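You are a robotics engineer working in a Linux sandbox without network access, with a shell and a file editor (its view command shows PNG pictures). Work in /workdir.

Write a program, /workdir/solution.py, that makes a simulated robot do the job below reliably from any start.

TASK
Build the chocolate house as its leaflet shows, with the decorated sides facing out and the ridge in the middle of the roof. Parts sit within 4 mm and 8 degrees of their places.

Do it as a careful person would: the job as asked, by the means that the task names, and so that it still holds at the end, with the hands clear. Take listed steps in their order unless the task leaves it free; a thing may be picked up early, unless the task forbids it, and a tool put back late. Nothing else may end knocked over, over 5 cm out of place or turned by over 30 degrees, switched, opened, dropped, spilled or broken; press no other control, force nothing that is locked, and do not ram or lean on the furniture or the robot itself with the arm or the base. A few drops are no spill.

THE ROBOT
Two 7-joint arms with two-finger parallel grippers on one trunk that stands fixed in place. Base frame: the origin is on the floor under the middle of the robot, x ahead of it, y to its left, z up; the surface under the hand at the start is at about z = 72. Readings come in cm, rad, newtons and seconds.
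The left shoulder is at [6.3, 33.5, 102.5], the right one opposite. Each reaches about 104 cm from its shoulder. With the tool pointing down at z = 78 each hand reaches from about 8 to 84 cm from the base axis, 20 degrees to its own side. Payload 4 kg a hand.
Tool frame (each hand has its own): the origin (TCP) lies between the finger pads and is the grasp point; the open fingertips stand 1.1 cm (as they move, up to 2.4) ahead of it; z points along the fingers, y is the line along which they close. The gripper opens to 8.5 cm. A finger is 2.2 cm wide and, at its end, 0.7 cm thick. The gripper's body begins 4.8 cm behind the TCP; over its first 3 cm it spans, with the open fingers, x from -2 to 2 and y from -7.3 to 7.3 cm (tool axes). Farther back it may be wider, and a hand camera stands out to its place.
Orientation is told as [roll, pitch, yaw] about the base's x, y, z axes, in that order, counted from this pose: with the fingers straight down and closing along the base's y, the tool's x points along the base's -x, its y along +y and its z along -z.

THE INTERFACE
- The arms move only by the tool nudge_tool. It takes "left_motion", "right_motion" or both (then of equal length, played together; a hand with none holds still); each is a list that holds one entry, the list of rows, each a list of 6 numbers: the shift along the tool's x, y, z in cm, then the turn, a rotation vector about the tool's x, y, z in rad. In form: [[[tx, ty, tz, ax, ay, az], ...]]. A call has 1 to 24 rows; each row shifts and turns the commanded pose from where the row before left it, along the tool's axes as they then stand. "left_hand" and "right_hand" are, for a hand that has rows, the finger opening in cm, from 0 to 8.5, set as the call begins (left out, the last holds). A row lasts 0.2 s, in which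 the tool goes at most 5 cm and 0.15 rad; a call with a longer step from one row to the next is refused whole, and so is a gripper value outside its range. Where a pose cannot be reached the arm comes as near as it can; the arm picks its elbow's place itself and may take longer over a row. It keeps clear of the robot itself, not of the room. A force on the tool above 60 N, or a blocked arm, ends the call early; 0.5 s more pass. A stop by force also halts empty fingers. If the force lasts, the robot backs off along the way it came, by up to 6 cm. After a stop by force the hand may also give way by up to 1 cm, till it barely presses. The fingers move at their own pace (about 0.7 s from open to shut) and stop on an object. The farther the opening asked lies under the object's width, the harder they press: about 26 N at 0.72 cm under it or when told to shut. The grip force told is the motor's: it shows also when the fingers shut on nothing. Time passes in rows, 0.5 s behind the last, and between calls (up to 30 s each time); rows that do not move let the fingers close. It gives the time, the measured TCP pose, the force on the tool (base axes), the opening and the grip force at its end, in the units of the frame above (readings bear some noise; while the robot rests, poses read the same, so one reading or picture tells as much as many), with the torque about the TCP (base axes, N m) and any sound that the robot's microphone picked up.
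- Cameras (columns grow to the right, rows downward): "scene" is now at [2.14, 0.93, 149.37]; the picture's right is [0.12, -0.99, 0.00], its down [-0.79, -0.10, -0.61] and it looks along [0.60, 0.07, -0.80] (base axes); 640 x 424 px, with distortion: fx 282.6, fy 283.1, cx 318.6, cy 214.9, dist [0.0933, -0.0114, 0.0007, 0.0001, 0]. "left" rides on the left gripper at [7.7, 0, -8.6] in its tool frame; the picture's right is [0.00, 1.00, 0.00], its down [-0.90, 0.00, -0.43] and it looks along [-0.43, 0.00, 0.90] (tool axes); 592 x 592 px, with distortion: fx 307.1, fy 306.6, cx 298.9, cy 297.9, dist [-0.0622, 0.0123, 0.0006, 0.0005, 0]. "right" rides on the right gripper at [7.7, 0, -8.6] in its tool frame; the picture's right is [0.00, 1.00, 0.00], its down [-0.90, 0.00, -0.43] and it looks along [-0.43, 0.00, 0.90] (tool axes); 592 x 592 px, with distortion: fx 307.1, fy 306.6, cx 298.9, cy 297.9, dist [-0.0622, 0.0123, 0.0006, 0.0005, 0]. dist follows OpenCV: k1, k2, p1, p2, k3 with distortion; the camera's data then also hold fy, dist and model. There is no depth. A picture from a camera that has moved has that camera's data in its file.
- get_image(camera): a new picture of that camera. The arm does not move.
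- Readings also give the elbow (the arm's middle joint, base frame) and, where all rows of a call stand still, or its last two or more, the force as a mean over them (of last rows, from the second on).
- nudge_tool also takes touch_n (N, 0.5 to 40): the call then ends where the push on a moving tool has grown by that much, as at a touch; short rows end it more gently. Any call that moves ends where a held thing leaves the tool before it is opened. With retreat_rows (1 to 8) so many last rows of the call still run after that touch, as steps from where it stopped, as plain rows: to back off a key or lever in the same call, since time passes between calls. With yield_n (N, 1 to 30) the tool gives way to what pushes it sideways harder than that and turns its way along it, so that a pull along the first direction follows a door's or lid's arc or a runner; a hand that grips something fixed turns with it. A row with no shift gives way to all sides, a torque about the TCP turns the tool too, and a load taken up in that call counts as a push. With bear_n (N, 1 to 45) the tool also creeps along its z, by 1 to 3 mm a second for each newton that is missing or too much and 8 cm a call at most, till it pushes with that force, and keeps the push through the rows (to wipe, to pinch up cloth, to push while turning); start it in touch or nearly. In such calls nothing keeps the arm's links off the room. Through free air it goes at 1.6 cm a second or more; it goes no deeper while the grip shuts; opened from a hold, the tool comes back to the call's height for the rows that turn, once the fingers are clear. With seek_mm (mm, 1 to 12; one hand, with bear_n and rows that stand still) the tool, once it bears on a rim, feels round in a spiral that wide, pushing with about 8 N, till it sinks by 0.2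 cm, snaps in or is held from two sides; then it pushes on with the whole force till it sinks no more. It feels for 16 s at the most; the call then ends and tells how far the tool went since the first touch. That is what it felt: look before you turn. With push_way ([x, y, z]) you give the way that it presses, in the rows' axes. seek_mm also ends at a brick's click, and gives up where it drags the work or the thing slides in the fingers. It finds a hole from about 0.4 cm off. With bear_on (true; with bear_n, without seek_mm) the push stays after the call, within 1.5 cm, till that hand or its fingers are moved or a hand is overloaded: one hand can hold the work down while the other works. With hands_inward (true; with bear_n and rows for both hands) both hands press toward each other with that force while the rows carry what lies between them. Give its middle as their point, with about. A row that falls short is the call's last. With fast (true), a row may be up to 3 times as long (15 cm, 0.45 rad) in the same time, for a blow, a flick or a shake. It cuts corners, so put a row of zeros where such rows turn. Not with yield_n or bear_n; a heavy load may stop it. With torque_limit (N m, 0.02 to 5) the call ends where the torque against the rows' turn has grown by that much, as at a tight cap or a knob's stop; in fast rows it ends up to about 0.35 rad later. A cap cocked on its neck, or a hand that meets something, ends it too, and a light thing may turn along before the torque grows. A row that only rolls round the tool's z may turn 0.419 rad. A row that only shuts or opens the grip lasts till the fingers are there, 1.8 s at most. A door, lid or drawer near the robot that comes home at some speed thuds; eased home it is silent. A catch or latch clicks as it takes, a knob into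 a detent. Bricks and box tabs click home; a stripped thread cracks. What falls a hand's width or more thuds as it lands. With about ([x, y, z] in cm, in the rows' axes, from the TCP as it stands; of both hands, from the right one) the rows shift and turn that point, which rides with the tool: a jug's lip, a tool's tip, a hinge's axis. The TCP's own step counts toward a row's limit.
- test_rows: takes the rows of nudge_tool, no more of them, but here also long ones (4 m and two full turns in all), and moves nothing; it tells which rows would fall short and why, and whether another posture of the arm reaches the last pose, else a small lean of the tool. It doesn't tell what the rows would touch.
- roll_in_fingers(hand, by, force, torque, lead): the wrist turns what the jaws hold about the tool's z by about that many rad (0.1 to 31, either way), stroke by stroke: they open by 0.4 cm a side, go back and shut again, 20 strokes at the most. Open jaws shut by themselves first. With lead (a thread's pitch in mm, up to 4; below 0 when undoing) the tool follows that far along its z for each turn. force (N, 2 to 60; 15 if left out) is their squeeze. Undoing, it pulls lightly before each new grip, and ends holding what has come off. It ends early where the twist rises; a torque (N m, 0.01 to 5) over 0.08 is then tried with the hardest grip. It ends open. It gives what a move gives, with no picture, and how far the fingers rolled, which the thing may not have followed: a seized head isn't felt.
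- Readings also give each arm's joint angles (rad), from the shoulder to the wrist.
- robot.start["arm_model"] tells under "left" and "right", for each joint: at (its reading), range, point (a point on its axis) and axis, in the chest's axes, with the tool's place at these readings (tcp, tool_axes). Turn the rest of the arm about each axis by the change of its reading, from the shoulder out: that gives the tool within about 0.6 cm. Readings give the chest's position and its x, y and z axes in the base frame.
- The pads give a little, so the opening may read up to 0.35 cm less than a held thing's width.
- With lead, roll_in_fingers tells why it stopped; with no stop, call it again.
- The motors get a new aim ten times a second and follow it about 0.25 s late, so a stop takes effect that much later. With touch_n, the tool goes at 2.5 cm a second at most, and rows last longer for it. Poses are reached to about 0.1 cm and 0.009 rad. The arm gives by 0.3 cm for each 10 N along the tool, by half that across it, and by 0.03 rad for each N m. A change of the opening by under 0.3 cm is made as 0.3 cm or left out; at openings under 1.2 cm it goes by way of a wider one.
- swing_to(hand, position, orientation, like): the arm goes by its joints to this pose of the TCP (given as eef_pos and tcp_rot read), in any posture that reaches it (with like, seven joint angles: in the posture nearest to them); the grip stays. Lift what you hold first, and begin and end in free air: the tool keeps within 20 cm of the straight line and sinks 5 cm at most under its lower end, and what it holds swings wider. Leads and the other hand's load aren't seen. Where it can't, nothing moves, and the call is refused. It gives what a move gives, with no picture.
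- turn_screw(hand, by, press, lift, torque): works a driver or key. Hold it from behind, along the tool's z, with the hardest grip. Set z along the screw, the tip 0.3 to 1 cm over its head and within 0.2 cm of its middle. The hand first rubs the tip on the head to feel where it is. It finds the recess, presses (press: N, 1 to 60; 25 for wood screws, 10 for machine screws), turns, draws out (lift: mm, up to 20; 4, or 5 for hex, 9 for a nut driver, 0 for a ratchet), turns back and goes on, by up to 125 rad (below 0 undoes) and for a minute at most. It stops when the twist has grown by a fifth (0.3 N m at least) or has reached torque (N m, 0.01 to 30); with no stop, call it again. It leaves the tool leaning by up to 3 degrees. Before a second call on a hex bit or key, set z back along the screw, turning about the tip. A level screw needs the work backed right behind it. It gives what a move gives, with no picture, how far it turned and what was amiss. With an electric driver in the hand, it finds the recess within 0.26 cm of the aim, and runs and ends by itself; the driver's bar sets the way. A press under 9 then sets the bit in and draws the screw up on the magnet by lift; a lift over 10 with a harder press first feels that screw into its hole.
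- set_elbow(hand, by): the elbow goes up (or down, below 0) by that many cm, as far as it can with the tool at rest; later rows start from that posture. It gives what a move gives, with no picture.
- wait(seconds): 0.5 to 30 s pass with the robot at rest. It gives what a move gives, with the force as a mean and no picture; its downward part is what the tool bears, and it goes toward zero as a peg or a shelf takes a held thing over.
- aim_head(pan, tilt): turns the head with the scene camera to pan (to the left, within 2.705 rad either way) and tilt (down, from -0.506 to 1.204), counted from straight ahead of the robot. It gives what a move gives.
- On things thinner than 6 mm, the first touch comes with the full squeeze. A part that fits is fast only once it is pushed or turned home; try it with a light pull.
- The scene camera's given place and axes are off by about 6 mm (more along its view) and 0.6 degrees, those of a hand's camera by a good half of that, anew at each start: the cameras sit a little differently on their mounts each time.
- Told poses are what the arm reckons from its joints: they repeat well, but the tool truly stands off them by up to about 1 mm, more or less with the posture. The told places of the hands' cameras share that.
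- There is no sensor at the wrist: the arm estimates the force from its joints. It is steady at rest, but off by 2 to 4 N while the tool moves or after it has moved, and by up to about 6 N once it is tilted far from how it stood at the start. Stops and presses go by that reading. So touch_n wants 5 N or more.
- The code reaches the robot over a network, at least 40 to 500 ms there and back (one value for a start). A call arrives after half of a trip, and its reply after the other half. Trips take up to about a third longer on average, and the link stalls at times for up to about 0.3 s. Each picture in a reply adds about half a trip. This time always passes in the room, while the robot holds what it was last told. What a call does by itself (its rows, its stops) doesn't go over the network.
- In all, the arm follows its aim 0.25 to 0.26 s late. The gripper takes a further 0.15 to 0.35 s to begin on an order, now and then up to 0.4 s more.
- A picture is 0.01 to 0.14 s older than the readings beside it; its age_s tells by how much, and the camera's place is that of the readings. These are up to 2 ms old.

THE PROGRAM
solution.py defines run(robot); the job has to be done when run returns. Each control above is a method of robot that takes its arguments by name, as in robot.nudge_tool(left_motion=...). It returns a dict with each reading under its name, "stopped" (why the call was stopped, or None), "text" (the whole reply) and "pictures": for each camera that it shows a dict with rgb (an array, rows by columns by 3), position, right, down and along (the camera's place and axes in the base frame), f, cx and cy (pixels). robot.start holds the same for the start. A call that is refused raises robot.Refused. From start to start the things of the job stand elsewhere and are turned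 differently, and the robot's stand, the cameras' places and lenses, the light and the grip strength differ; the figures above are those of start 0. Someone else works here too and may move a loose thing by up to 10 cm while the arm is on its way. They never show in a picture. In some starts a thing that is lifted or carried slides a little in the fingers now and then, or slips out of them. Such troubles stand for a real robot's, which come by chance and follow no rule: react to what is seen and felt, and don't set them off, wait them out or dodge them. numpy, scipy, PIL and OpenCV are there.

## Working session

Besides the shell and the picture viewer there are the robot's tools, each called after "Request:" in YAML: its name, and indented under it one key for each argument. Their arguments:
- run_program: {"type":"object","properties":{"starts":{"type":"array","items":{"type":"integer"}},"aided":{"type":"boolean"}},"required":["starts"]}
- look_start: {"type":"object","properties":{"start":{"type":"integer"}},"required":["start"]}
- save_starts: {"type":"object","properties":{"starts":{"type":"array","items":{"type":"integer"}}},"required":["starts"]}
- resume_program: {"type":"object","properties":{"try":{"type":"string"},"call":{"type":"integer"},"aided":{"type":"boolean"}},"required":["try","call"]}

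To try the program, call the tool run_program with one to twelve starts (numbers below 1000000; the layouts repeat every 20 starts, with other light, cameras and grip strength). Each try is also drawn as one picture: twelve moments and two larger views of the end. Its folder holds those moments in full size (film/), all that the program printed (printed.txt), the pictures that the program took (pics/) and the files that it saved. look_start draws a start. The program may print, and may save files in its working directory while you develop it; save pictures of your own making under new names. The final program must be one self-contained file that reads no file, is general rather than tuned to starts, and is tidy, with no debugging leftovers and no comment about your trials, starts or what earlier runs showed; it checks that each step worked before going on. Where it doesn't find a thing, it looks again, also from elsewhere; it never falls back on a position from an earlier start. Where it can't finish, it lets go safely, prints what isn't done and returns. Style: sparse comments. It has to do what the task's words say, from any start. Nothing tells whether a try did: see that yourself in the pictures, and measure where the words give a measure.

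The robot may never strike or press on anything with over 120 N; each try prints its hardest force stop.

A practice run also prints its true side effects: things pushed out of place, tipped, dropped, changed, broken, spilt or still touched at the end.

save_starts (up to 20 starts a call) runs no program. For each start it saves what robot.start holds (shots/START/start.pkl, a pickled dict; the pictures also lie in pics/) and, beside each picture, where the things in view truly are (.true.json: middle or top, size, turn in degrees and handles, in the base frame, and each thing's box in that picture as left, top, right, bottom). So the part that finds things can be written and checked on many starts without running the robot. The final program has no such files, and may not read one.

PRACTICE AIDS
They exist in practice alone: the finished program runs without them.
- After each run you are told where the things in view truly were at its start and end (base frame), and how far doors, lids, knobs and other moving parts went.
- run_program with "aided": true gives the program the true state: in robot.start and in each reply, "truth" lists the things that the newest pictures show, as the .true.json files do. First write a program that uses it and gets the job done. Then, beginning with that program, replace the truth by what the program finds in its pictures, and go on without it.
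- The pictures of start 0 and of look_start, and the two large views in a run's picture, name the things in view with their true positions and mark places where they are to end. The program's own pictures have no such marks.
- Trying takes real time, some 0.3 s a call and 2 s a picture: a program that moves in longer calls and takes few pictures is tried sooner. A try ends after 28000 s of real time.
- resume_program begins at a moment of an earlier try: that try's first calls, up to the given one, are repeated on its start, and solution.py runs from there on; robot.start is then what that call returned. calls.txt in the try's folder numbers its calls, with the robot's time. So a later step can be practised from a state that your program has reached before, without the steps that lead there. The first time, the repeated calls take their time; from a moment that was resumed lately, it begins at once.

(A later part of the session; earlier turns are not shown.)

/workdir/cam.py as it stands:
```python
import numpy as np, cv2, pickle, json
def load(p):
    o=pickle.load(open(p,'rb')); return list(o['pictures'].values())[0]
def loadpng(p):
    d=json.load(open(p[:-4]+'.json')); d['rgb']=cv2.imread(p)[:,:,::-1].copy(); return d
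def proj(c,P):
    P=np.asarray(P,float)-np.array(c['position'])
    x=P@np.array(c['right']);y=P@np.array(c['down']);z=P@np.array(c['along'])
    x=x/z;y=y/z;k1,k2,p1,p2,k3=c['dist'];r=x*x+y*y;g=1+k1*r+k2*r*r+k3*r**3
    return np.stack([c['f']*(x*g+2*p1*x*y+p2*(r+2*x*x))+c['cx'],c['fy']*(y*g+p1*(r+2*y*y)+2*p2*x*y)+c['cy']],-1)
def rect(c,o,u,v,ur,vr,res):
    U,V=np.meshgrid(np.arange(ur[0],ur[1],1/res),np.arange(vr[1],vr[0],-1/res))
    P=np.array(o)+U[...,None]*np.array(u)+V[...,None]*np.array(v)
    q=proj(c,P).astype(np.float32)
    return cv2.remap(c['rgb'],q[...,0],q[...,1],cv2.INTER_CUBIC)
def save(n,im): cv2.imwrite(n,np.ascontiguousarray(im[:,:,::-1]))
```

View /workdir/v/a.png

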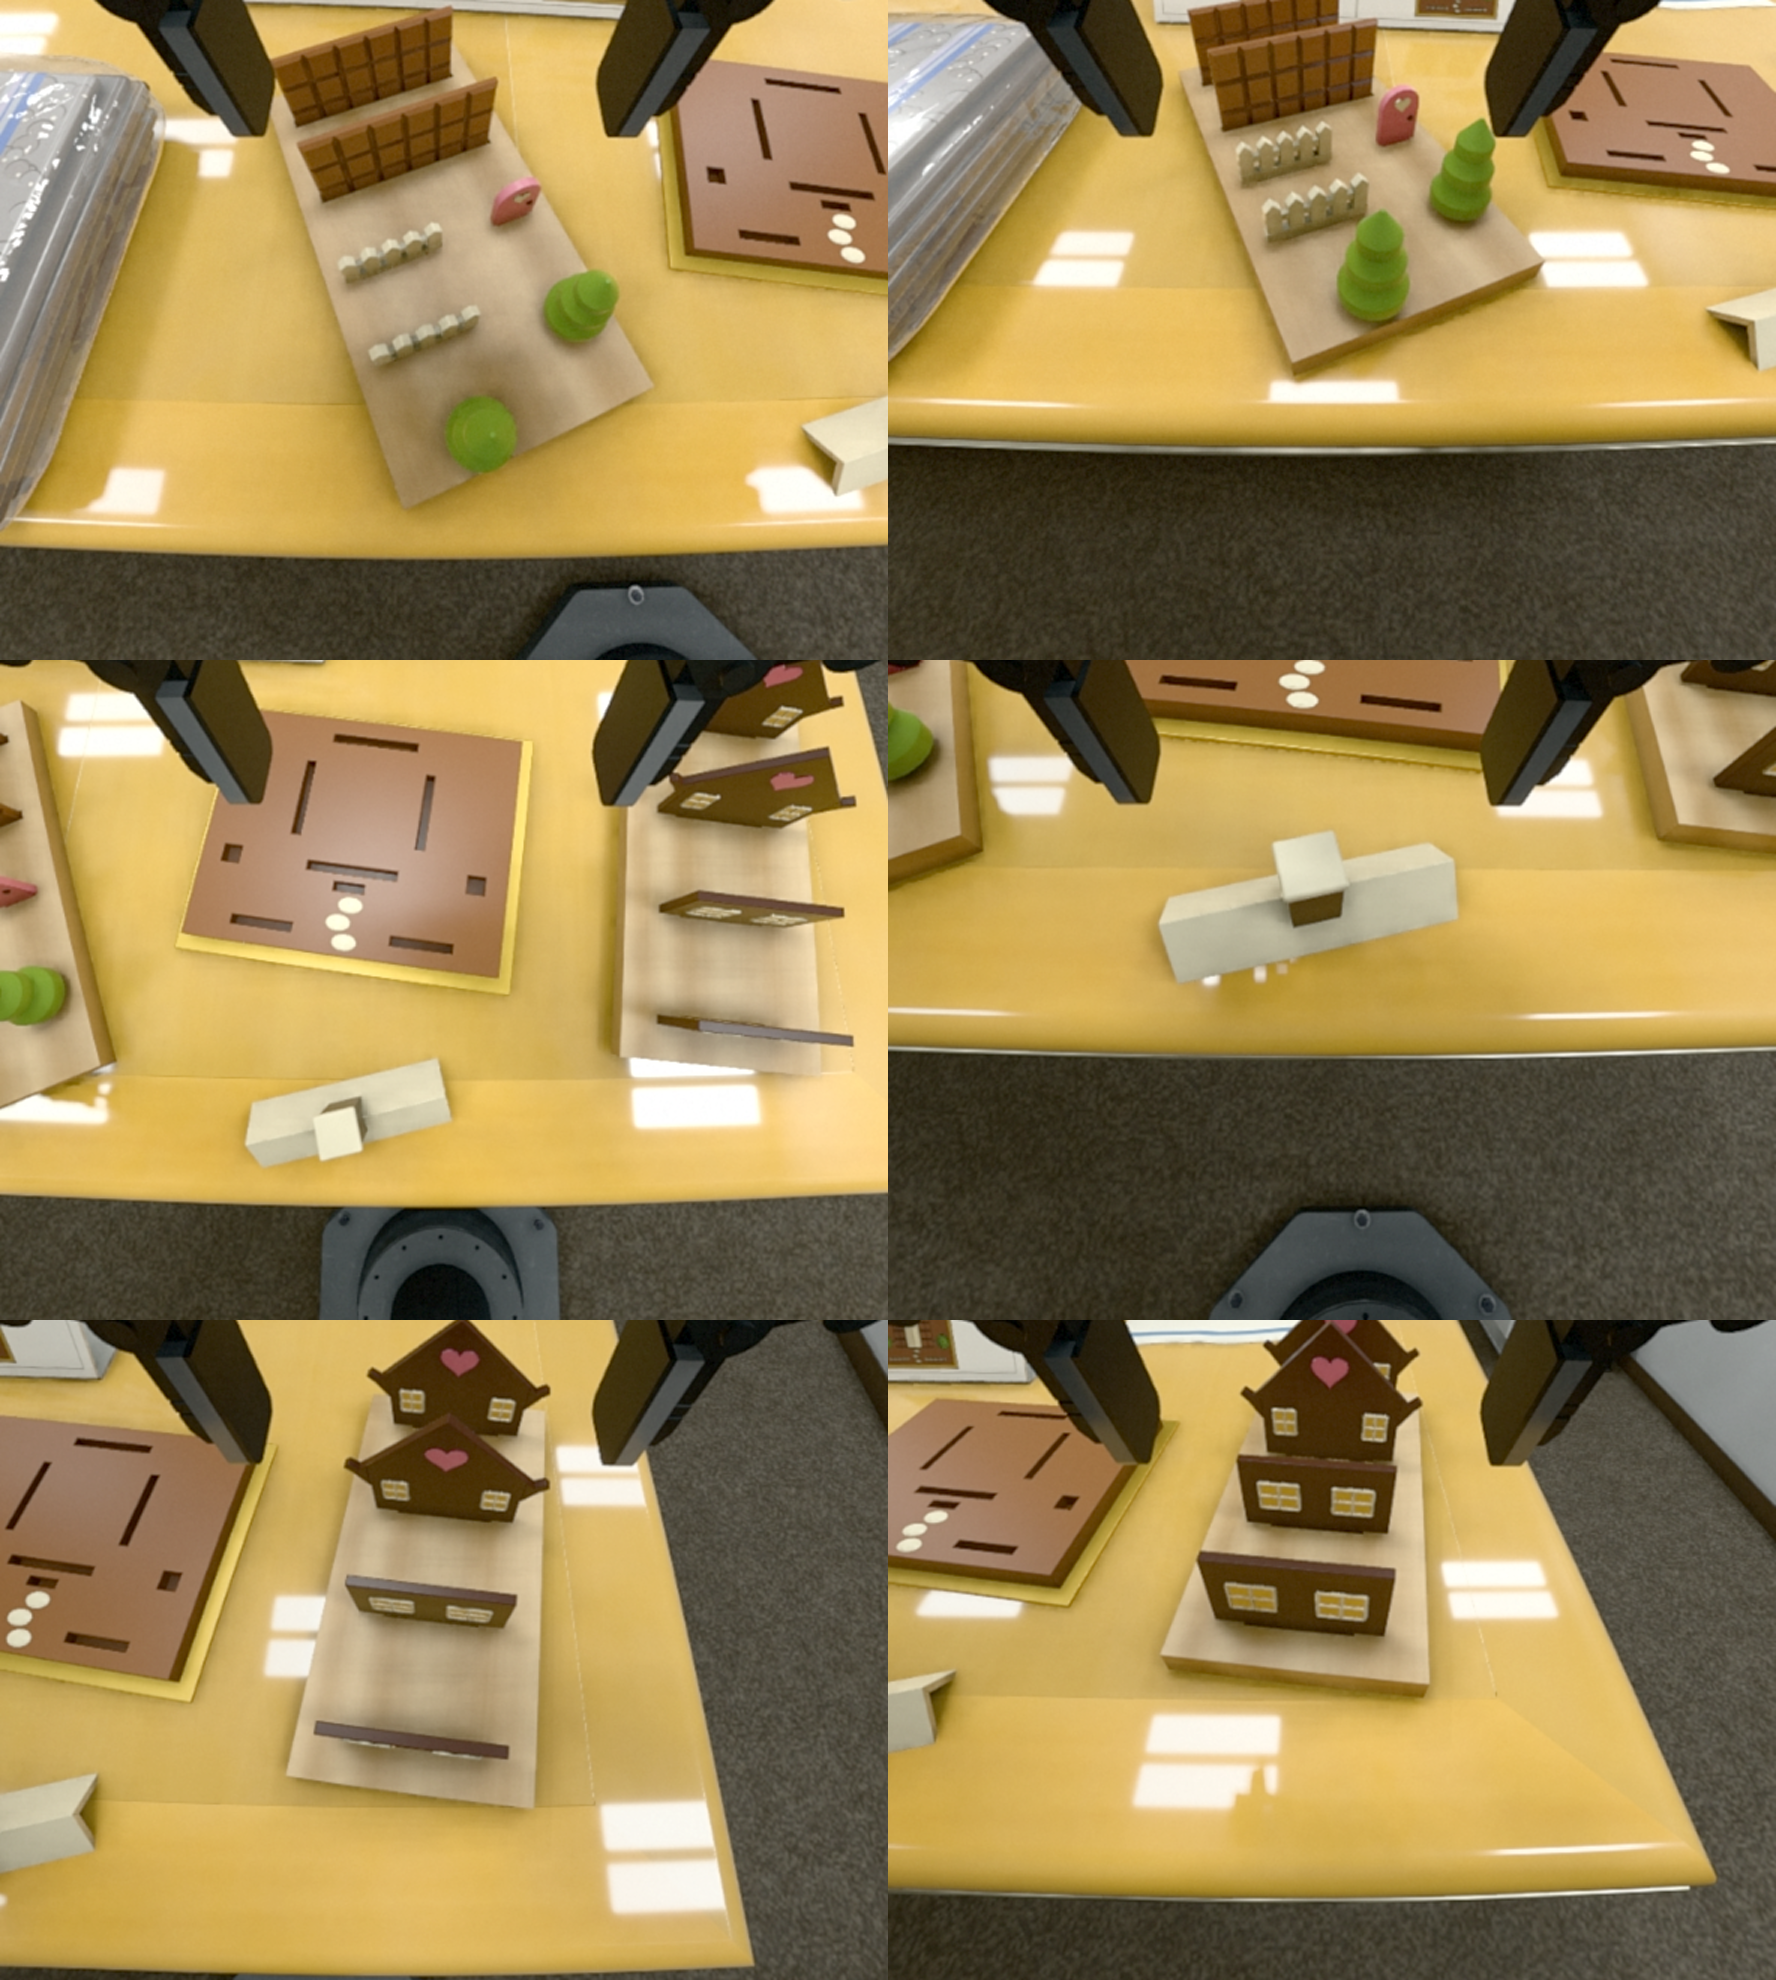

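```bash
cd /workdir; cat > ex_head.py <<'EOF'
import numpy as np, pickle
from scipy.spatial.transform import Rotation as Rot
R0=np.diag([-1.,1.,-1.])
def rmat(rpy): return Rot.from_euler('xyz',rpy).as_matrix()@R0
def ori(yaw,pitch=0,roll=0): return rmat(np.radians([roll,pitch,yaw]))
class Arm:
    def __init__(s,robot,h):
        s.r=robot;s.h=h;s.upd(robot.start);s.e=np.zeros(3)
    def upd(s,o):
        s.p=np.array(o[s.h+'_eef_pos']);s.R=rmat(o[s.h+'_tcp_rot']);s.o=o
    def go(s,p,yaw,pitch=0,roll=0,grip=None,step=4,**kw):
        p=np.array(p,float);e=np.array([yaw,pitch,roll],float)
        n=int(max(1,np.ceil(np.linalg.norm(p-s.p)/step),np.ceil(np.linalg.norm(np.radians(e-s.e))/0.13)))
        rows=[];Rc=s.R
        for i in range(n):
            Rn=ori(*(s.e+(e-s.e)*(i+1)/n))
            rv=Rot.from_matrix(Rc.T@Rn).as_rotvec(); rv*=min(1,0.149/(np.linalg.norm(rv)+1e-9))
            rows.append([float(v) for v in list(Rc.T@(p-s.p)/n)+list(rv)]);Rc=Rc@Rot.from_rotvec(rv).as_matrix()
        rows+=[[0]*6]*2
        for k in range(0,len(rows),24):
            a={s.h+'_motion':[rows[k:k+24]]}
            if grip is not None:a[s.h+'_hand']=grip
            o=s.r.nudge_tool(**a,**kw)
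        s.e=e
        s.upd(o);print(s.h[0],np.round(p,1),e,'err',np.round(s.p-p,2),np.round(np.degrees(Rot.from_matrix(s.R@ori(*e).T).as_rotvec()),1),o['stopped'],np.round(o[s.h+'_joint angles'],2),np.round(o[s.h+'_elbow']),o[s.h+'_width'],o[s.h+'_ft_force'])
        return o
    def view(s,tgt,d,yaw,pitch=0,roll=0,name=None,**kw):
        R=ori(yaw,pitch,roll);ray=np.array([-0.15,0,0.99])
        s.go(np.array(tgt)-R@(np.array([7.7,0,-8.6])+d*ray),yaw,pitch,roll,**kw)
        if name: s.snap(name)
    def snap(s,n):
        o=s.r.get_image(camera=s.h);o=dict(o);o['state']={k:v for k,v in s.o.items() if k!='pictures'};pickle.dump(o,open(n+'.pkl','wb'));return o
EOF
cat ex_head.py - > solution.py <<'EOF'
def run(robot):
    L=Arm(robot,'left');R=Arm(robot,'right')
    L.go([40,50,105],-90)
    B=[65.6,6.2,73.7]
    R.view(B,26,0,0,name='b0')
    R.view(B,26,-60,-15,name='b1')
    R.view(B,24,-120,10,name='b2')
    R.view(B,24,-180,0,name='b3')
    R.view(B,26,-240,-20,name='b4')
    R.view(B,24,-290,0,name='b5')
    R.go([58,-10,100],-187)
    R.view([70.4,-19,78],24,-187,-25,name='w0')
    R.view([56.4,-17.4,76],24,-187,-25,name='w1')
    R.view([63.4,-18.2,76],28,-97,0,name='w2')
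    R.view([47.8,6.3,74],22,-76,-25,name='r0')
    R.view([47.8,6.3,74],22,14,-25,name='r1')
    R.go([45,-30,105],-60)
    L.go([60,36,105],-157)
    L.view([66,36.5,77],20,-157,-10,name='s0')
    L.view([70.8,38.5,77],19,-157,-20,name='s1')
    L.view([68,37,77],22,-247,-15,name='s2')
    L.view([55,31,76],22,-247,-15,name='s3')
    L.view([55,31,76],24,-337,-35,name='s4')
    L.go([45,34,105],-337)
    o=robot.get_image(camera='scene')
EOF
```

```text
(no output)
```

Request:
run_program:
  starts: [0]
  aided: true

```text
start 0: the program ran to its end; ended at 61 s after 38 calls; force stops 0; side effects: none; picture: runs/003_start0/film.png
truly, at the start (base frame, cm): chocolate house base middle [65.6, 6.2, 72.8], turned -98.0 degrees; chocolate gable middle [73.9, -19.5, 78.0], turned -97.0 degrees; chocolate gable middle [66.9, -18.6, 78.0], turned -97.0 degrees; chocolate wall middle [59.9, -17.8, 75.6], turned -97.0 degrees; chocolate wall middle [53.0, -17.0, 75.6], turned -97.0 degrees; chocolate door middle [61.0, 29.1, 75.3], turned -67.0 degrees; chocolate tree middle [54.6, 26.0, 76.4], turned -67.0 degrees; chocolate tree middle [48.2, 31.6, 76.4], turned -67.0 degrees; chocolate fence middle [57.9, 36.5, 74.7], turned -67.0 degrees; chocolate fence middle [53.1, 34.4, 74.7], turned -67.0 degrees; chocolate roof slab middle [70.8, 38.5, 76.2], turned -67.0 degrees; chocolate roof slab middle [64.8, 36.0, 76.2], turned -67.0 degrees; chocolate ridge middle [47.8, 6.3, 74.2], turned 14.0 degrees; roof holder middle [60.4, 34.1, 72.8], turned -67.0 degrees; wall holder middle [63.4, -18.2, 72.8], turned -97.0 degrees; chocolate house leaflet middle [90.8, 30.4, 85.3], turned -93.0 degrees
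truly, at the end (base frame, cm): chocolate house base middle [65.6, 6.2, 72.8], turned -98.0 degrees; chocolate gable middle [73.9, -19.5, 78.0], turned -97.0 degrees; chocolate gable middle [66.9, -18.6, 78.0], turned -97.0 degrees; chocolate wall middle [59.9, -17.8, 75.6], turned -97.0 degrees; chocolate wall middle [53.0, -17.0, 75.6], turned -97.0 degrees; chocolate door middle [61.0, 29.1, 75.3], turned -67.0 degrees; chocolate tree middle [54.6, 26.0, 76.4], turned -67.0 degrees; chocolate tree middle [48.2, 31.6, 76.4], turned -67.0 degrees; chocolate fence middle [57.9, 36.5, 74.7], turned -67.0 degrees; chocolate fence middle [53.1, 34.4, 74.7], turned -67.0 degrees; chocolate roof slab middle [70.8, 38.5, 76.2], turned -67.0 degrees; chocolate roof slab middle [64.8, 36.0, 76.2], turned -67.0 degrees; chocolate ridge middle [47.8, 6.3, 74.2], turned 14.0 degrees; roof holder middle [60.4, 34.1, 72.8], turned -67.0 degrees; wall holder middle [63.4, -18.2, 72.8], turned -97.0 degrees; wide stock bag middle [57.0, 66.0, 76.0], turned 86.0 degrees
7.  10.1 88.9] [-290.    0.    0.] err [-1.09 -1.3   0.15] [ 9.  -0.6 35.7] None [ 0.57  1.32  1.32  0.02 -1.46  1.77 -1.87] [ 41. -12. 112.] 8.52 [1.6, -0.9, 0.6]
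r [ 58. -10. 100.] [-187.    0.    0.] err [ 0.05 -0.1  -0.01] [0.  0.1 0.2] None [ 0.93  0.93  1.37  1.09 -0.91  1.71  0.02] [ 27.  -6. 127.] 8.52 [1.9, 2.0, 0.0]
r [ 73.1 -19.3  93.5] [-187.  -25.    0.] err [-7.19  4.45  3.11] [ -1.4 -11.8   0.3] None [ 0.34  1.16  0.96  0.23 -0.96  2.06 -0.29] [ 43. -21. 119.] 8.52 [0.5, 0.4, 0.1]
r [ 59.1 -17.7  91.5] [-187.  -25.    0.] err [5.11 2.14 3.96] [-0.6 -6.9 -0.5] None [ 0.22  1.17 -0.13  0.22 -0.02  2.05 -0.42] [ 44. -25. 119.] 8.52 [1.6, 0.4, -0.7]
r [ 63.  -21.7  95.1] [-97.   0.   0.] err [1.09 6.09 0.15] [-12.2  16.2 -89. ] None [ 0.22  1.16 -0.12  0.24 -0.02  2.04 -0.41] [ 44. -25. 119.] 8.52 [1.6, 1.1, -1.1]
r [47.4  7.8 87.8] [-76. -25.   0.] err [-0.16 -0.06  0.1 ] [  7.7  -0.6 -42.8] None [ 0.73  1.06 -0.28  0.73  0.29  1.68  0.15] [ 34.  -9. 123.] 8.52 [1.4, -0.3, -0.4]
r [46.3  5.9 87.8] [ 14. -25.   0.] err [ 0.05 -0.05 -0.04] [  0.4  -0.1 -22.1] None [ 0.65  0.71 -0.53  1.63  0.97  0.95  1.33] [ 28. -17. 135.] 8.52 [0.8, 1.5, 0.5]
r [ 45. -30. 105.] [-60.   0.   0.] err [0.02 0.1  0.1 ] [-0.1 -0.1  0. ] None [-0.37  0.25 -0.57  1.59  0.14  1.34  1.87] [ 15. -37. 143.] 8.52 [1.3, 0.8, 0.3]
l [ 60.  36. 105.] [-157.    0.    0.] err [ 0.11  0.03 -0.1 ] [-0.   0.1  0. ] None [ 0.14  0.58  0.4   1.07 -0.22  1.53 -0.19] [ 29.  30. 137.] 8.52 [0.1, 0.1, 1.4]
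l [63.5 35.5 88.8] [-157.  -10.    0.] err [-0.06 -0.05  0.02] [-0.2 -0.  -0.2] None [ 0.08  0.9   0.36  1.   -0.32  1.46 -0.15] [ 39.  31. 128.] 8.52 [1.4, -0.5, 0.7]
l [69.8 38.1 88.3] [-157.  -20.    0.] err [-1.28 -0.53  0.12] [ 1.  -2.   0.1] None [-0.09  1.29  0.32  0.15 -0.4   2.   -0.29] [ 46.  37. 114.] 8.52 [0.9, 0.6, 1.2]
l [67.7 37.8 90.9] [-247.  -15.    0.] err [ 0.79 -0.23 -2.45] [ 1.5  3.1 89.1] None [-0.1   1.33  0.32  0.06 -0.4   2.06 -0.29] [ 47.  38. 112.] 8.52 [0.9, -0.1, 1.7]
l [54.7 31.8 89.9] [-247.  -15.    0.] err [-0.01  0.04  0.01] [ 0.7  1.8 55.4] None [ 0.19  0.77  0.28  1.25 -0.13  1.43  0.28] [ 35.  28. 133.] 8.52 [1.2, -1.4, 0.1]
l [50.1 28.9 90.8] [-337.  -35.    0.] err [ 0.09 -0.08 -0.  ] [-5.3  3.5 34.6] None [0.46 0.43 0.04 1.96 0.71 0.78 1.18] [ 22.  26. 141.] 8.52 [0.2, 1.0, 1.4]
l [ 45.  34. 105.] [-337.    0.    0.] err [-0.04  0.09 -0.08] [ 2.9 -6.3  2.9] None [-0.36  0.15 -0.43  1.71  0.13  1.19  2.59] [ 12.  36. 144.] 8.52 [-0.5, 0.8, 0.7]
```

```bash
cd /workdir; head -9 runs/003_start0/printed.txt
```

```text
l [ 40.  50. 105.] [-90.   0.   0.] err [-0.1  -0.04  0.06] [ 0.1 -0.1  0.1] None [ 0.15  0.2   0.76  1.67 -0.14  1.33 -0.94] [ 15.  32. 144.] 8.52 [1.4, -0.3, -1.4]
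r [69.4  6.2 90.8] [0. 0. 0.] err [-3.46 -2.25  1.93] [0.1 0.  0.1] None [ 0.55  1.27 -0.27  0.02  0.26  1.85  2.59] [ 41. -13. 115.] 8.52 [0.6, -1.2, 0.3]
r [65.2  6.9 91.2] [-60. -15.   0.] err [ 0.06 -0.45  0.11] [1.3 0.5 6.7] None [ 0.69  1.29 -0.06  0.04  0.3   1.8   1.58] [ 38.  -8. 114.] 8.52 [2.3, 0.3, 1.9]
r [62.3  0.4 87.9] [-120.   10.    0.] err [-0.07 -0.02  0.02] [ 0.2  0.  -0.1] None [ 0.82  0.93  0.76  1.13 -0.76  1.19  0.97] [ 30.  -8. 127.] 8.52 [0.1, -0.7, -0.1]
r [61.5  6.2 88.9] [-180.    0.    0.] err [ 0.09  0.03 -0.1 ] [ 0.2 -0.  -0.1] None [ 0.84  1.14  0.94  0.64 -0.82  1.58 -0.34] [ 32.  -5. 120.] 8.52 [1.5, 0.4, 0.7]
r [66.7  4.2 91.1] [-240.  -20.    0.] err [-3.35  1.28 -1.43] [-8.5 -9.7 36.8] None [ 0.56  1.3   0.9   0.04 -1.    1.89 -0.96] [ 41. -12. 113.] 8.52 [0.1, 0.3, -0.3]
r [67.  10.1 88.9] [-290.    0.    0.] err [-1.09 -1.3   0.15] [ 9.  -0.6 35.7] None [ 0.57  1.32  1.32  0.02 -1.46  1.77 -1.87] [ 41. -12. 112.] 8.52 [1.6, -0.9, 0.6]
r [ 58. -10. 100.] [-187.    0.    0.] err [ 0.05 -0.1  -0.01] [0.  0.1 0.2] None [ 0.93  0.93  1.37  1.09 -0.91  1.71  0.02] [ 27.  -6. 127.] 8.52 [1.9, 2.0, 0.0]
r [ 73.1 -19.3  93.5] [-187.  -25.    0.] err [-7.19  4.45  3.11] [ -1.4 -11.8   0.3] None [ 0.34  1.16  0.96  0.23 -0.96  2.06 -0.29] [ 43. -21. 119.] 8.52 [0.5, 0.4, 0.1]
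```

```bash
cd /workdir; python3 -c "
from cam import *
g=lambda im:((im/255.)**0.6*255).astype(np.uint8)
ims=[cv2.resize(g(load(f'runs/003_start0/{i}.pkl')['rgb'][60:400,80:520][::-1,::-1]),None,fx=2,fy=2,interpolation=cv2.INTER_CUBIC) for i in ['s0','s1','s2','s3','r0','r1']]
save('v/a.png',np.vstack([np.hstack(ims[:2]),np.hstack(ims[2:4]),np.hstack(ims[4:])]))
"
```

```text
(no output)
```

View /workdir/v/a.png

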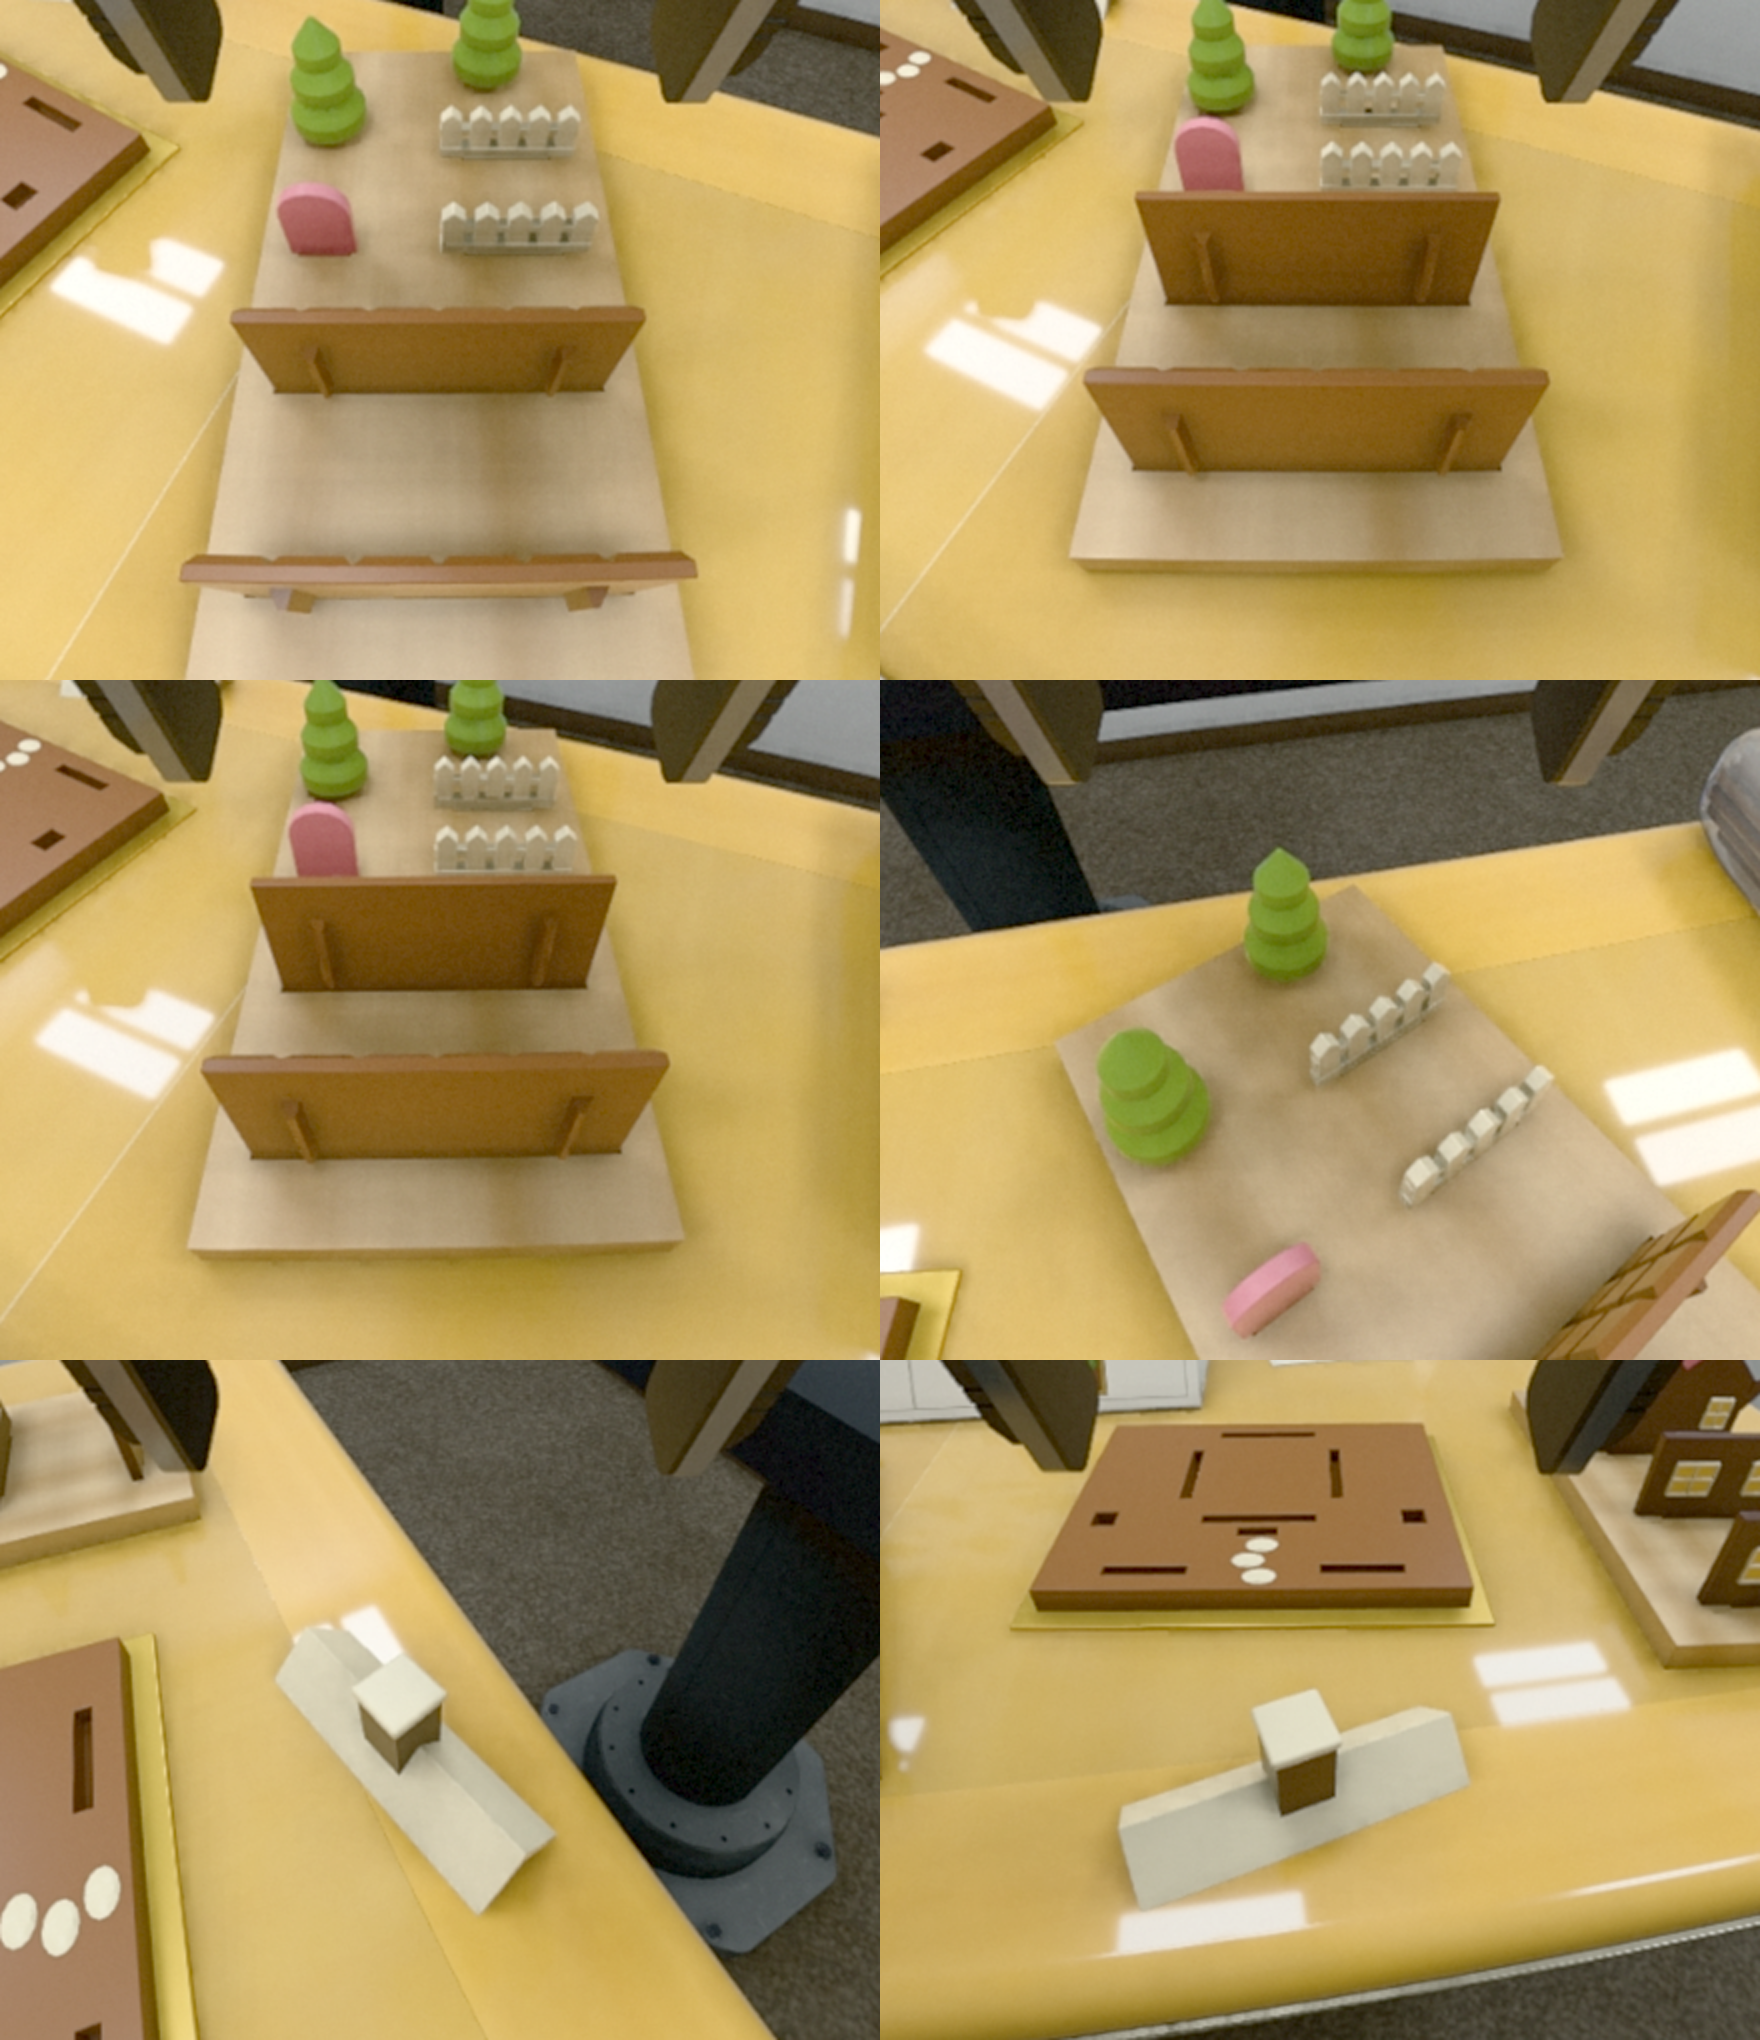

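```bash
cd /workdir; cat >> cam.py <<'EOF'
def grid(im,ur,vr,res,step=1):
    im=np.ascontiguousarray(im);o=im.copy()
    for u in np.arange(np.ceil(ur[0]),ur[1],step):
        x=int(round((u-ur[0])*res));cv2.line(o,(x,0),(x,im.shape[0]),(0,255,255),1);cv2.putText(im,'%g'%u,(x+2,12),0,0.4,(0,0,255),1)
    for v in np.arange(np.ceil(vr[0]),vr[1],step):
        y=int(round((vr[1]-v)*res));cv2.line(o,(0,y),(im.shape[1],y),(0,255,255),1);cv2.putText(im,'%g'%v,(2,y-2),0,0.4,(0,0,255),1)
    return cv2.addWeighted(im,0.75,o,0.25,0)
def axes(yaw):
    a=np.radians(yaw);return np.array([np.cos(a),np.sin(a),0]),np.array([-np.sin(a),np.cos(a),0]),np.array([0,0,1.])
def gam(im,g=0.6): return ((im/255.)**g*255).astype(np.uint8)
EOF
python3 -c "
from cam import *
X,Y,Z=axes(-98)
ims=[grid(rect(load(f'runs/003_start0/b{i}.pkl'),[65.6,6.2,73.7],X,Y,(-12,12),(-10,10),36),(-12,12),(-10,10),36) for i in [0,2,3,5]]
save('v/a.png',np.vstack([np.hstack(ims[:2]),np.hstack(ims[2:4])]))
"
```

```text
(no output)
```

View /workdir/v/a.png

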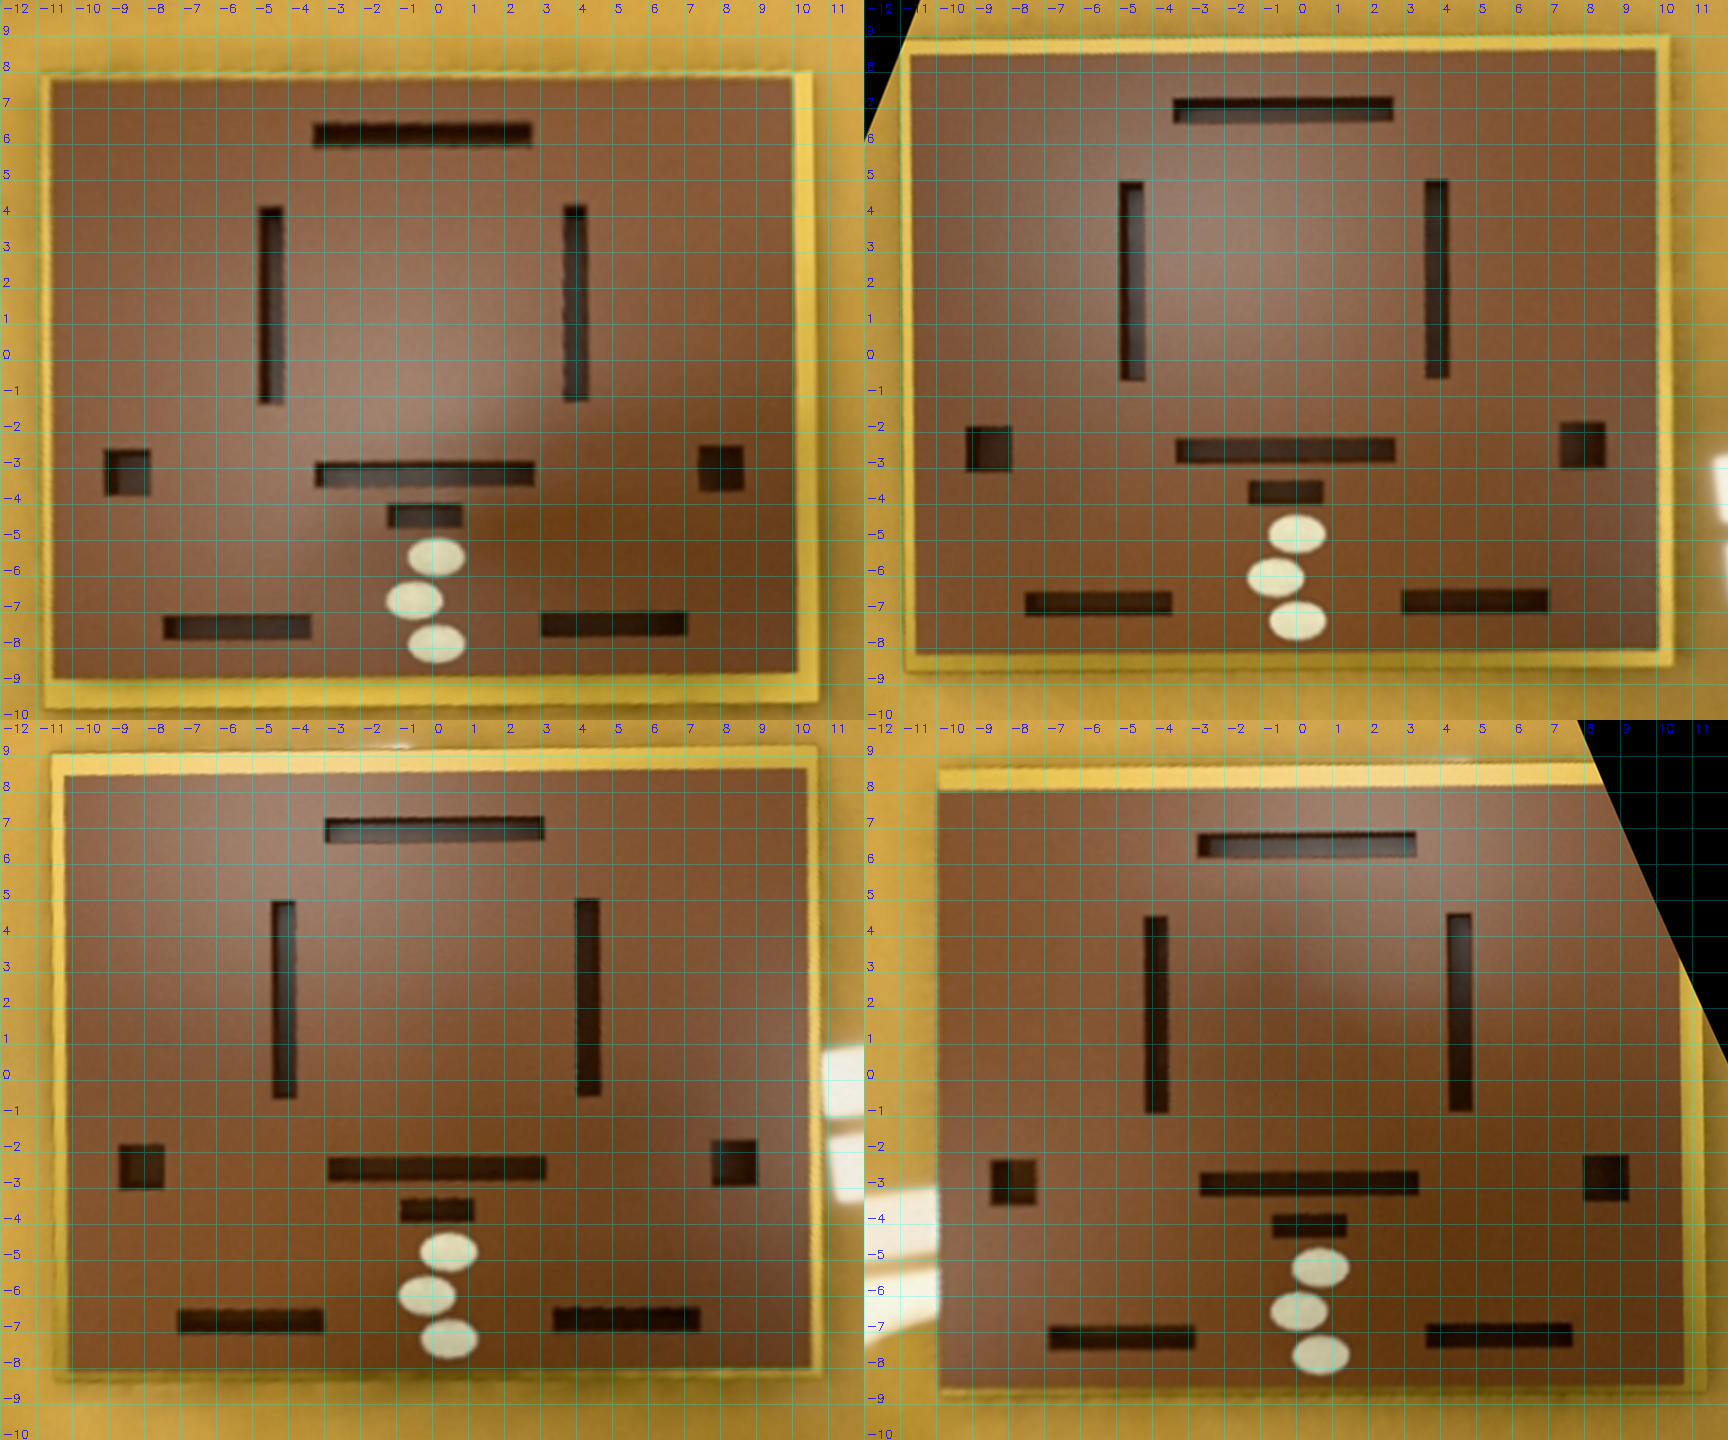

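```bash
cd /workdir; cat > ba0.py <<'EOF'
from cam import *
from scipy.spatial.transform import Rotation as Rot
from scipy.optimize import least_squares
from scipy.ndimage import map_coordinates, gaussian_filter1d
np.set_printoptions(precision=3,suppress=True,linewidth=160)
def corr(c,d,e=np.zeros(6)):
    R=np.array([c['right'],c['down'],c['along']]).T
    p=np.array(c['position'])+R@d[:3]+e[:3];R=Rot.from_rotvec(e[3:]).as_matrix()@R@Rot.from_rotvec(d[3:]).as_matrix()
    return dict(c,position=p,right=R[:,0],down=R[:,1],along=R[:,2])
if __name__=='__main__':
    views=[load(f'runs/003_start0/{n}.pkl') for n in ['b0','b1','b2','b3','b4','b5','r1']]+[load('runs/002_start0/base0.pkl')]
    g0=np.array([4.3,2.0,.7,5.6, 6.8,-2.8,6.2,.7, -4,2.1,.7, 8.4,-2.8,1.3, 5.3,-7,4.1,.7])
    def rects(g):
        return [(-g[0],g[1],g[2],g[3]),(g[0],g[1],g[2],g[3]),(0,g[4],g[6],g[7]),(0,g[5],g[6],g[7]),(0,g[8],g[9],g[10]),(-g[11],g[12],g[13],g[13]),(g[11],g[12],g[13],g[13]),(-g[14],g[15],g[16],g[17]),(g[14],g[15],g[16],g[17]),(0,0,21,17)]
    def samples(g):
        P=[];N=[];S=[]
        for r,r0 in zip(rects(g),rects(g0)):
            for nx,ny in [(1,0),(-1,0),(0,1),(0,-1)]:
                L=r0[3] if nx else r0[2];n=max(1,int(L/0.6))
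                for t in (np.arange(n)+.5)/n-.5:
                    P.append([r[0]+nx*r[2]/2+abs(ny)*t*r[2],r[1]+ny*r[3]/2+abs(nx)*t*r[3],0]);N.append([nx,ny,0]);S.append(r[2]>10)
        return np.array(P),np.array(N),np.array(S)
    nv=len(views)
    x=np.r_[65.6,6.2,73.6,-97.6,np.zeros(6),g0,np.zeros(6*nv)]
    def W(x):
        X,Y,Z=axes(x[3]);R=np.array([X,Y,Z]);P,N,S=samples(x[10:28]);return P@R+x[:3],N@R,S
    cams=lambda x:[corr(c,x[4:10],x[28+6*i:34+6*i]) for i,c in enumerate(views)]
    for it,rng in enumerate([12,8,5,3,2,2]):
        P,N,S=W(x);obs=[]
        for c in cams(x):
            q=proj(c,P);t=proj(c,P+0.01*np.cross(N,[0,0,1]))-q;t/=np.linalg.norm(t,axis=1)[:,None];n=t[:,::-1]*[1,-1];n*=np.sign(((proj(c,P+0.01*N)-q)*n).sum(1))[:,None]
            s=np.arange(-rng-3,rng+3.01,.25);Q=q[:,None]+s[:,None]*n[:,None]
            im=c['rgb'][...,:].astype(float)@[.5,.4,.1]
            pr=map_coordinates(im,[Q[...,1],Q[...,0]],order=3,mode='nearest');G=gaussian_filter1d(pr,2,axis=1,order=1)[:,12:-12]*4
            k=G.argmax(1).clip(1,G.shape[1]-2);i=np.arange(len(k));a,b,d=G[i,k-1],G[i,k],G[i,k+1];off=s[12:-12][k]+.25*np.clip((a-d)/(2*(a-2*b+d)-1e-9),-1,1)
            ok=(b>8)&(q.min(1)>5)&(q.max(1)<586)&((q[:,1]<340)|((abs(q[:,0]-299)<105)&(q[:,1]<490)))
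            if it<3: ok&=~S
            else: ok&=~S|(((np.array(c['position'])-P)*N).sum(1)<0)
            obs.append((ok,q+off[:,None]*n,n))
        def res(x):
            P,N,S=W(x);r=[((proj(c,P)-q)*n).sum(1)[ok]/0.3 for c,(ok,q,n) in zip(cams(x),obs)]
            return np.concatenate(r+[x[4:7]/.3,x[7:10]/.006,(x[10:28]-g0)/(0.01 if it<3 else 1),(x[28:].reshape(-1,6)/[.04,.04,.04,.001,.001,.001]).ravel()])
        o=least_squares(res,x,loss='soft_l1');x=o.x;print(it,np.median(abs(o.fun))*.3,x[:10])
    print(x[10:28]);print(x[28:].reshape(-1,6)*[1,1,1,57,57,57]);np.save('mountR0.npy',x[4:10])
EOF
python3 ba0.py; python3 -c "
import pickle;o=pickle.load(open('/workdir/runs/002_start0/base0.pkl','rb'));print(o.keys());print(o['pictures']['right']['position'],o['pictures']['right']['right']); print(str(o.get('truth'))[:600])"
```

```text
0 0.12763455980861266 [ 65.591   6.28   73.498 -97.537  -0.049   0.244  -0.069  -0.002  -0.006  -0.003]
1 0.11580399699771923 [ 65.597   6.281  73.521 -97.551  -0.047   0.245  -0.105  -0.002  -0.006  -0.003]
2 0.11870031620703397 [ 65.586   6.283  73.535 -97.526  -0.053   0.273  -0.109  -0.001  -0.006  -0.004]
3 0.13979311461640684 [ 65.613   6.278  73.395 -97.59   -0.037   0.16   -0.046  -0.003  -0.007  -0.003]
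4 0.14217782539465154 [ 65.611   6.282  73.385 -97.6    -0.024   0.14   -0.05   -0.003  -0.007  -0.003]
5 0.1432379841854698 [ 65.613   6.282  73.386 -97.606  -0.025   0.135  -0.054  -0.003  -0.007  -0.003]
[ 4.297  2.069  0.692  5.598  6.85  -2.741  6.203  0.71  -4.099  2.111  1.027  8.378 -2.642  1.298  5.315 -7.035  4.155  0.688]
[[-0.012  0.02   0.047 -0.043 -0.268  0.01 ]
 [ 0.031 -0.044  0.019  0.059 -0.226  0.017]
 [ 0.022 -0.159 -0.011 -0.009 -0.07  -0.013]
 [ 0.034 -0.001  0.006  0.022 -0.002 -0.027]
 [-0.054  0.018 -0.016 -0.003 -0.208 -0.01 ]
 [ 0.114  0.121 -0.033 -0.086 -0.05  -0.001]
 [-0.267  0.031 -0.063 -0.002 -0.042  0.025]
 [-0.032 -0.037  0.049 -0.046 -0.057  0.013]]
dict_keys(['stopped', 'text', 'taken', 'truth', 'pictures'])
[ 55.43   1.13 103.26] [-5.e-04  1.e+00  2.e-04]
[{'name': 'chocolate house base', 'centre': [65.6, 6.2, 72.8], 'size': [22.6, 18.6, 1.7], 'yaw': -98.0, 'tilt': 0, 'foot_top_z': [72.0, 73.7]}, {'name': 'chocolate gable', 'centre': [73.9, -19.5, 78.0], 'size': [11.8, 0.6, 10.4], 'yaw': -97.0, 'tilt': 0, 'foot_top_z': [72.8, 83.2]}, {'name': 'chocolate gable', 'centre': [66.9, -18.6, 78.0], 'size': [11.8, 0.6, 10.4], 'yaw': -97.0, 'tilt': 0, 'foot_top_z': [72.8, 83.2]}, {'name': 'chocolate wall', 'centre': [59.9, -17.8, 75.6], 'size': [8.6, 0.6, 5.7], 'yaw': -97.0, 'tilt': 0, 'foot_top_z': [72.8, 78.5]}, {'name': 'chocolate wall', 'centre': [5
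```

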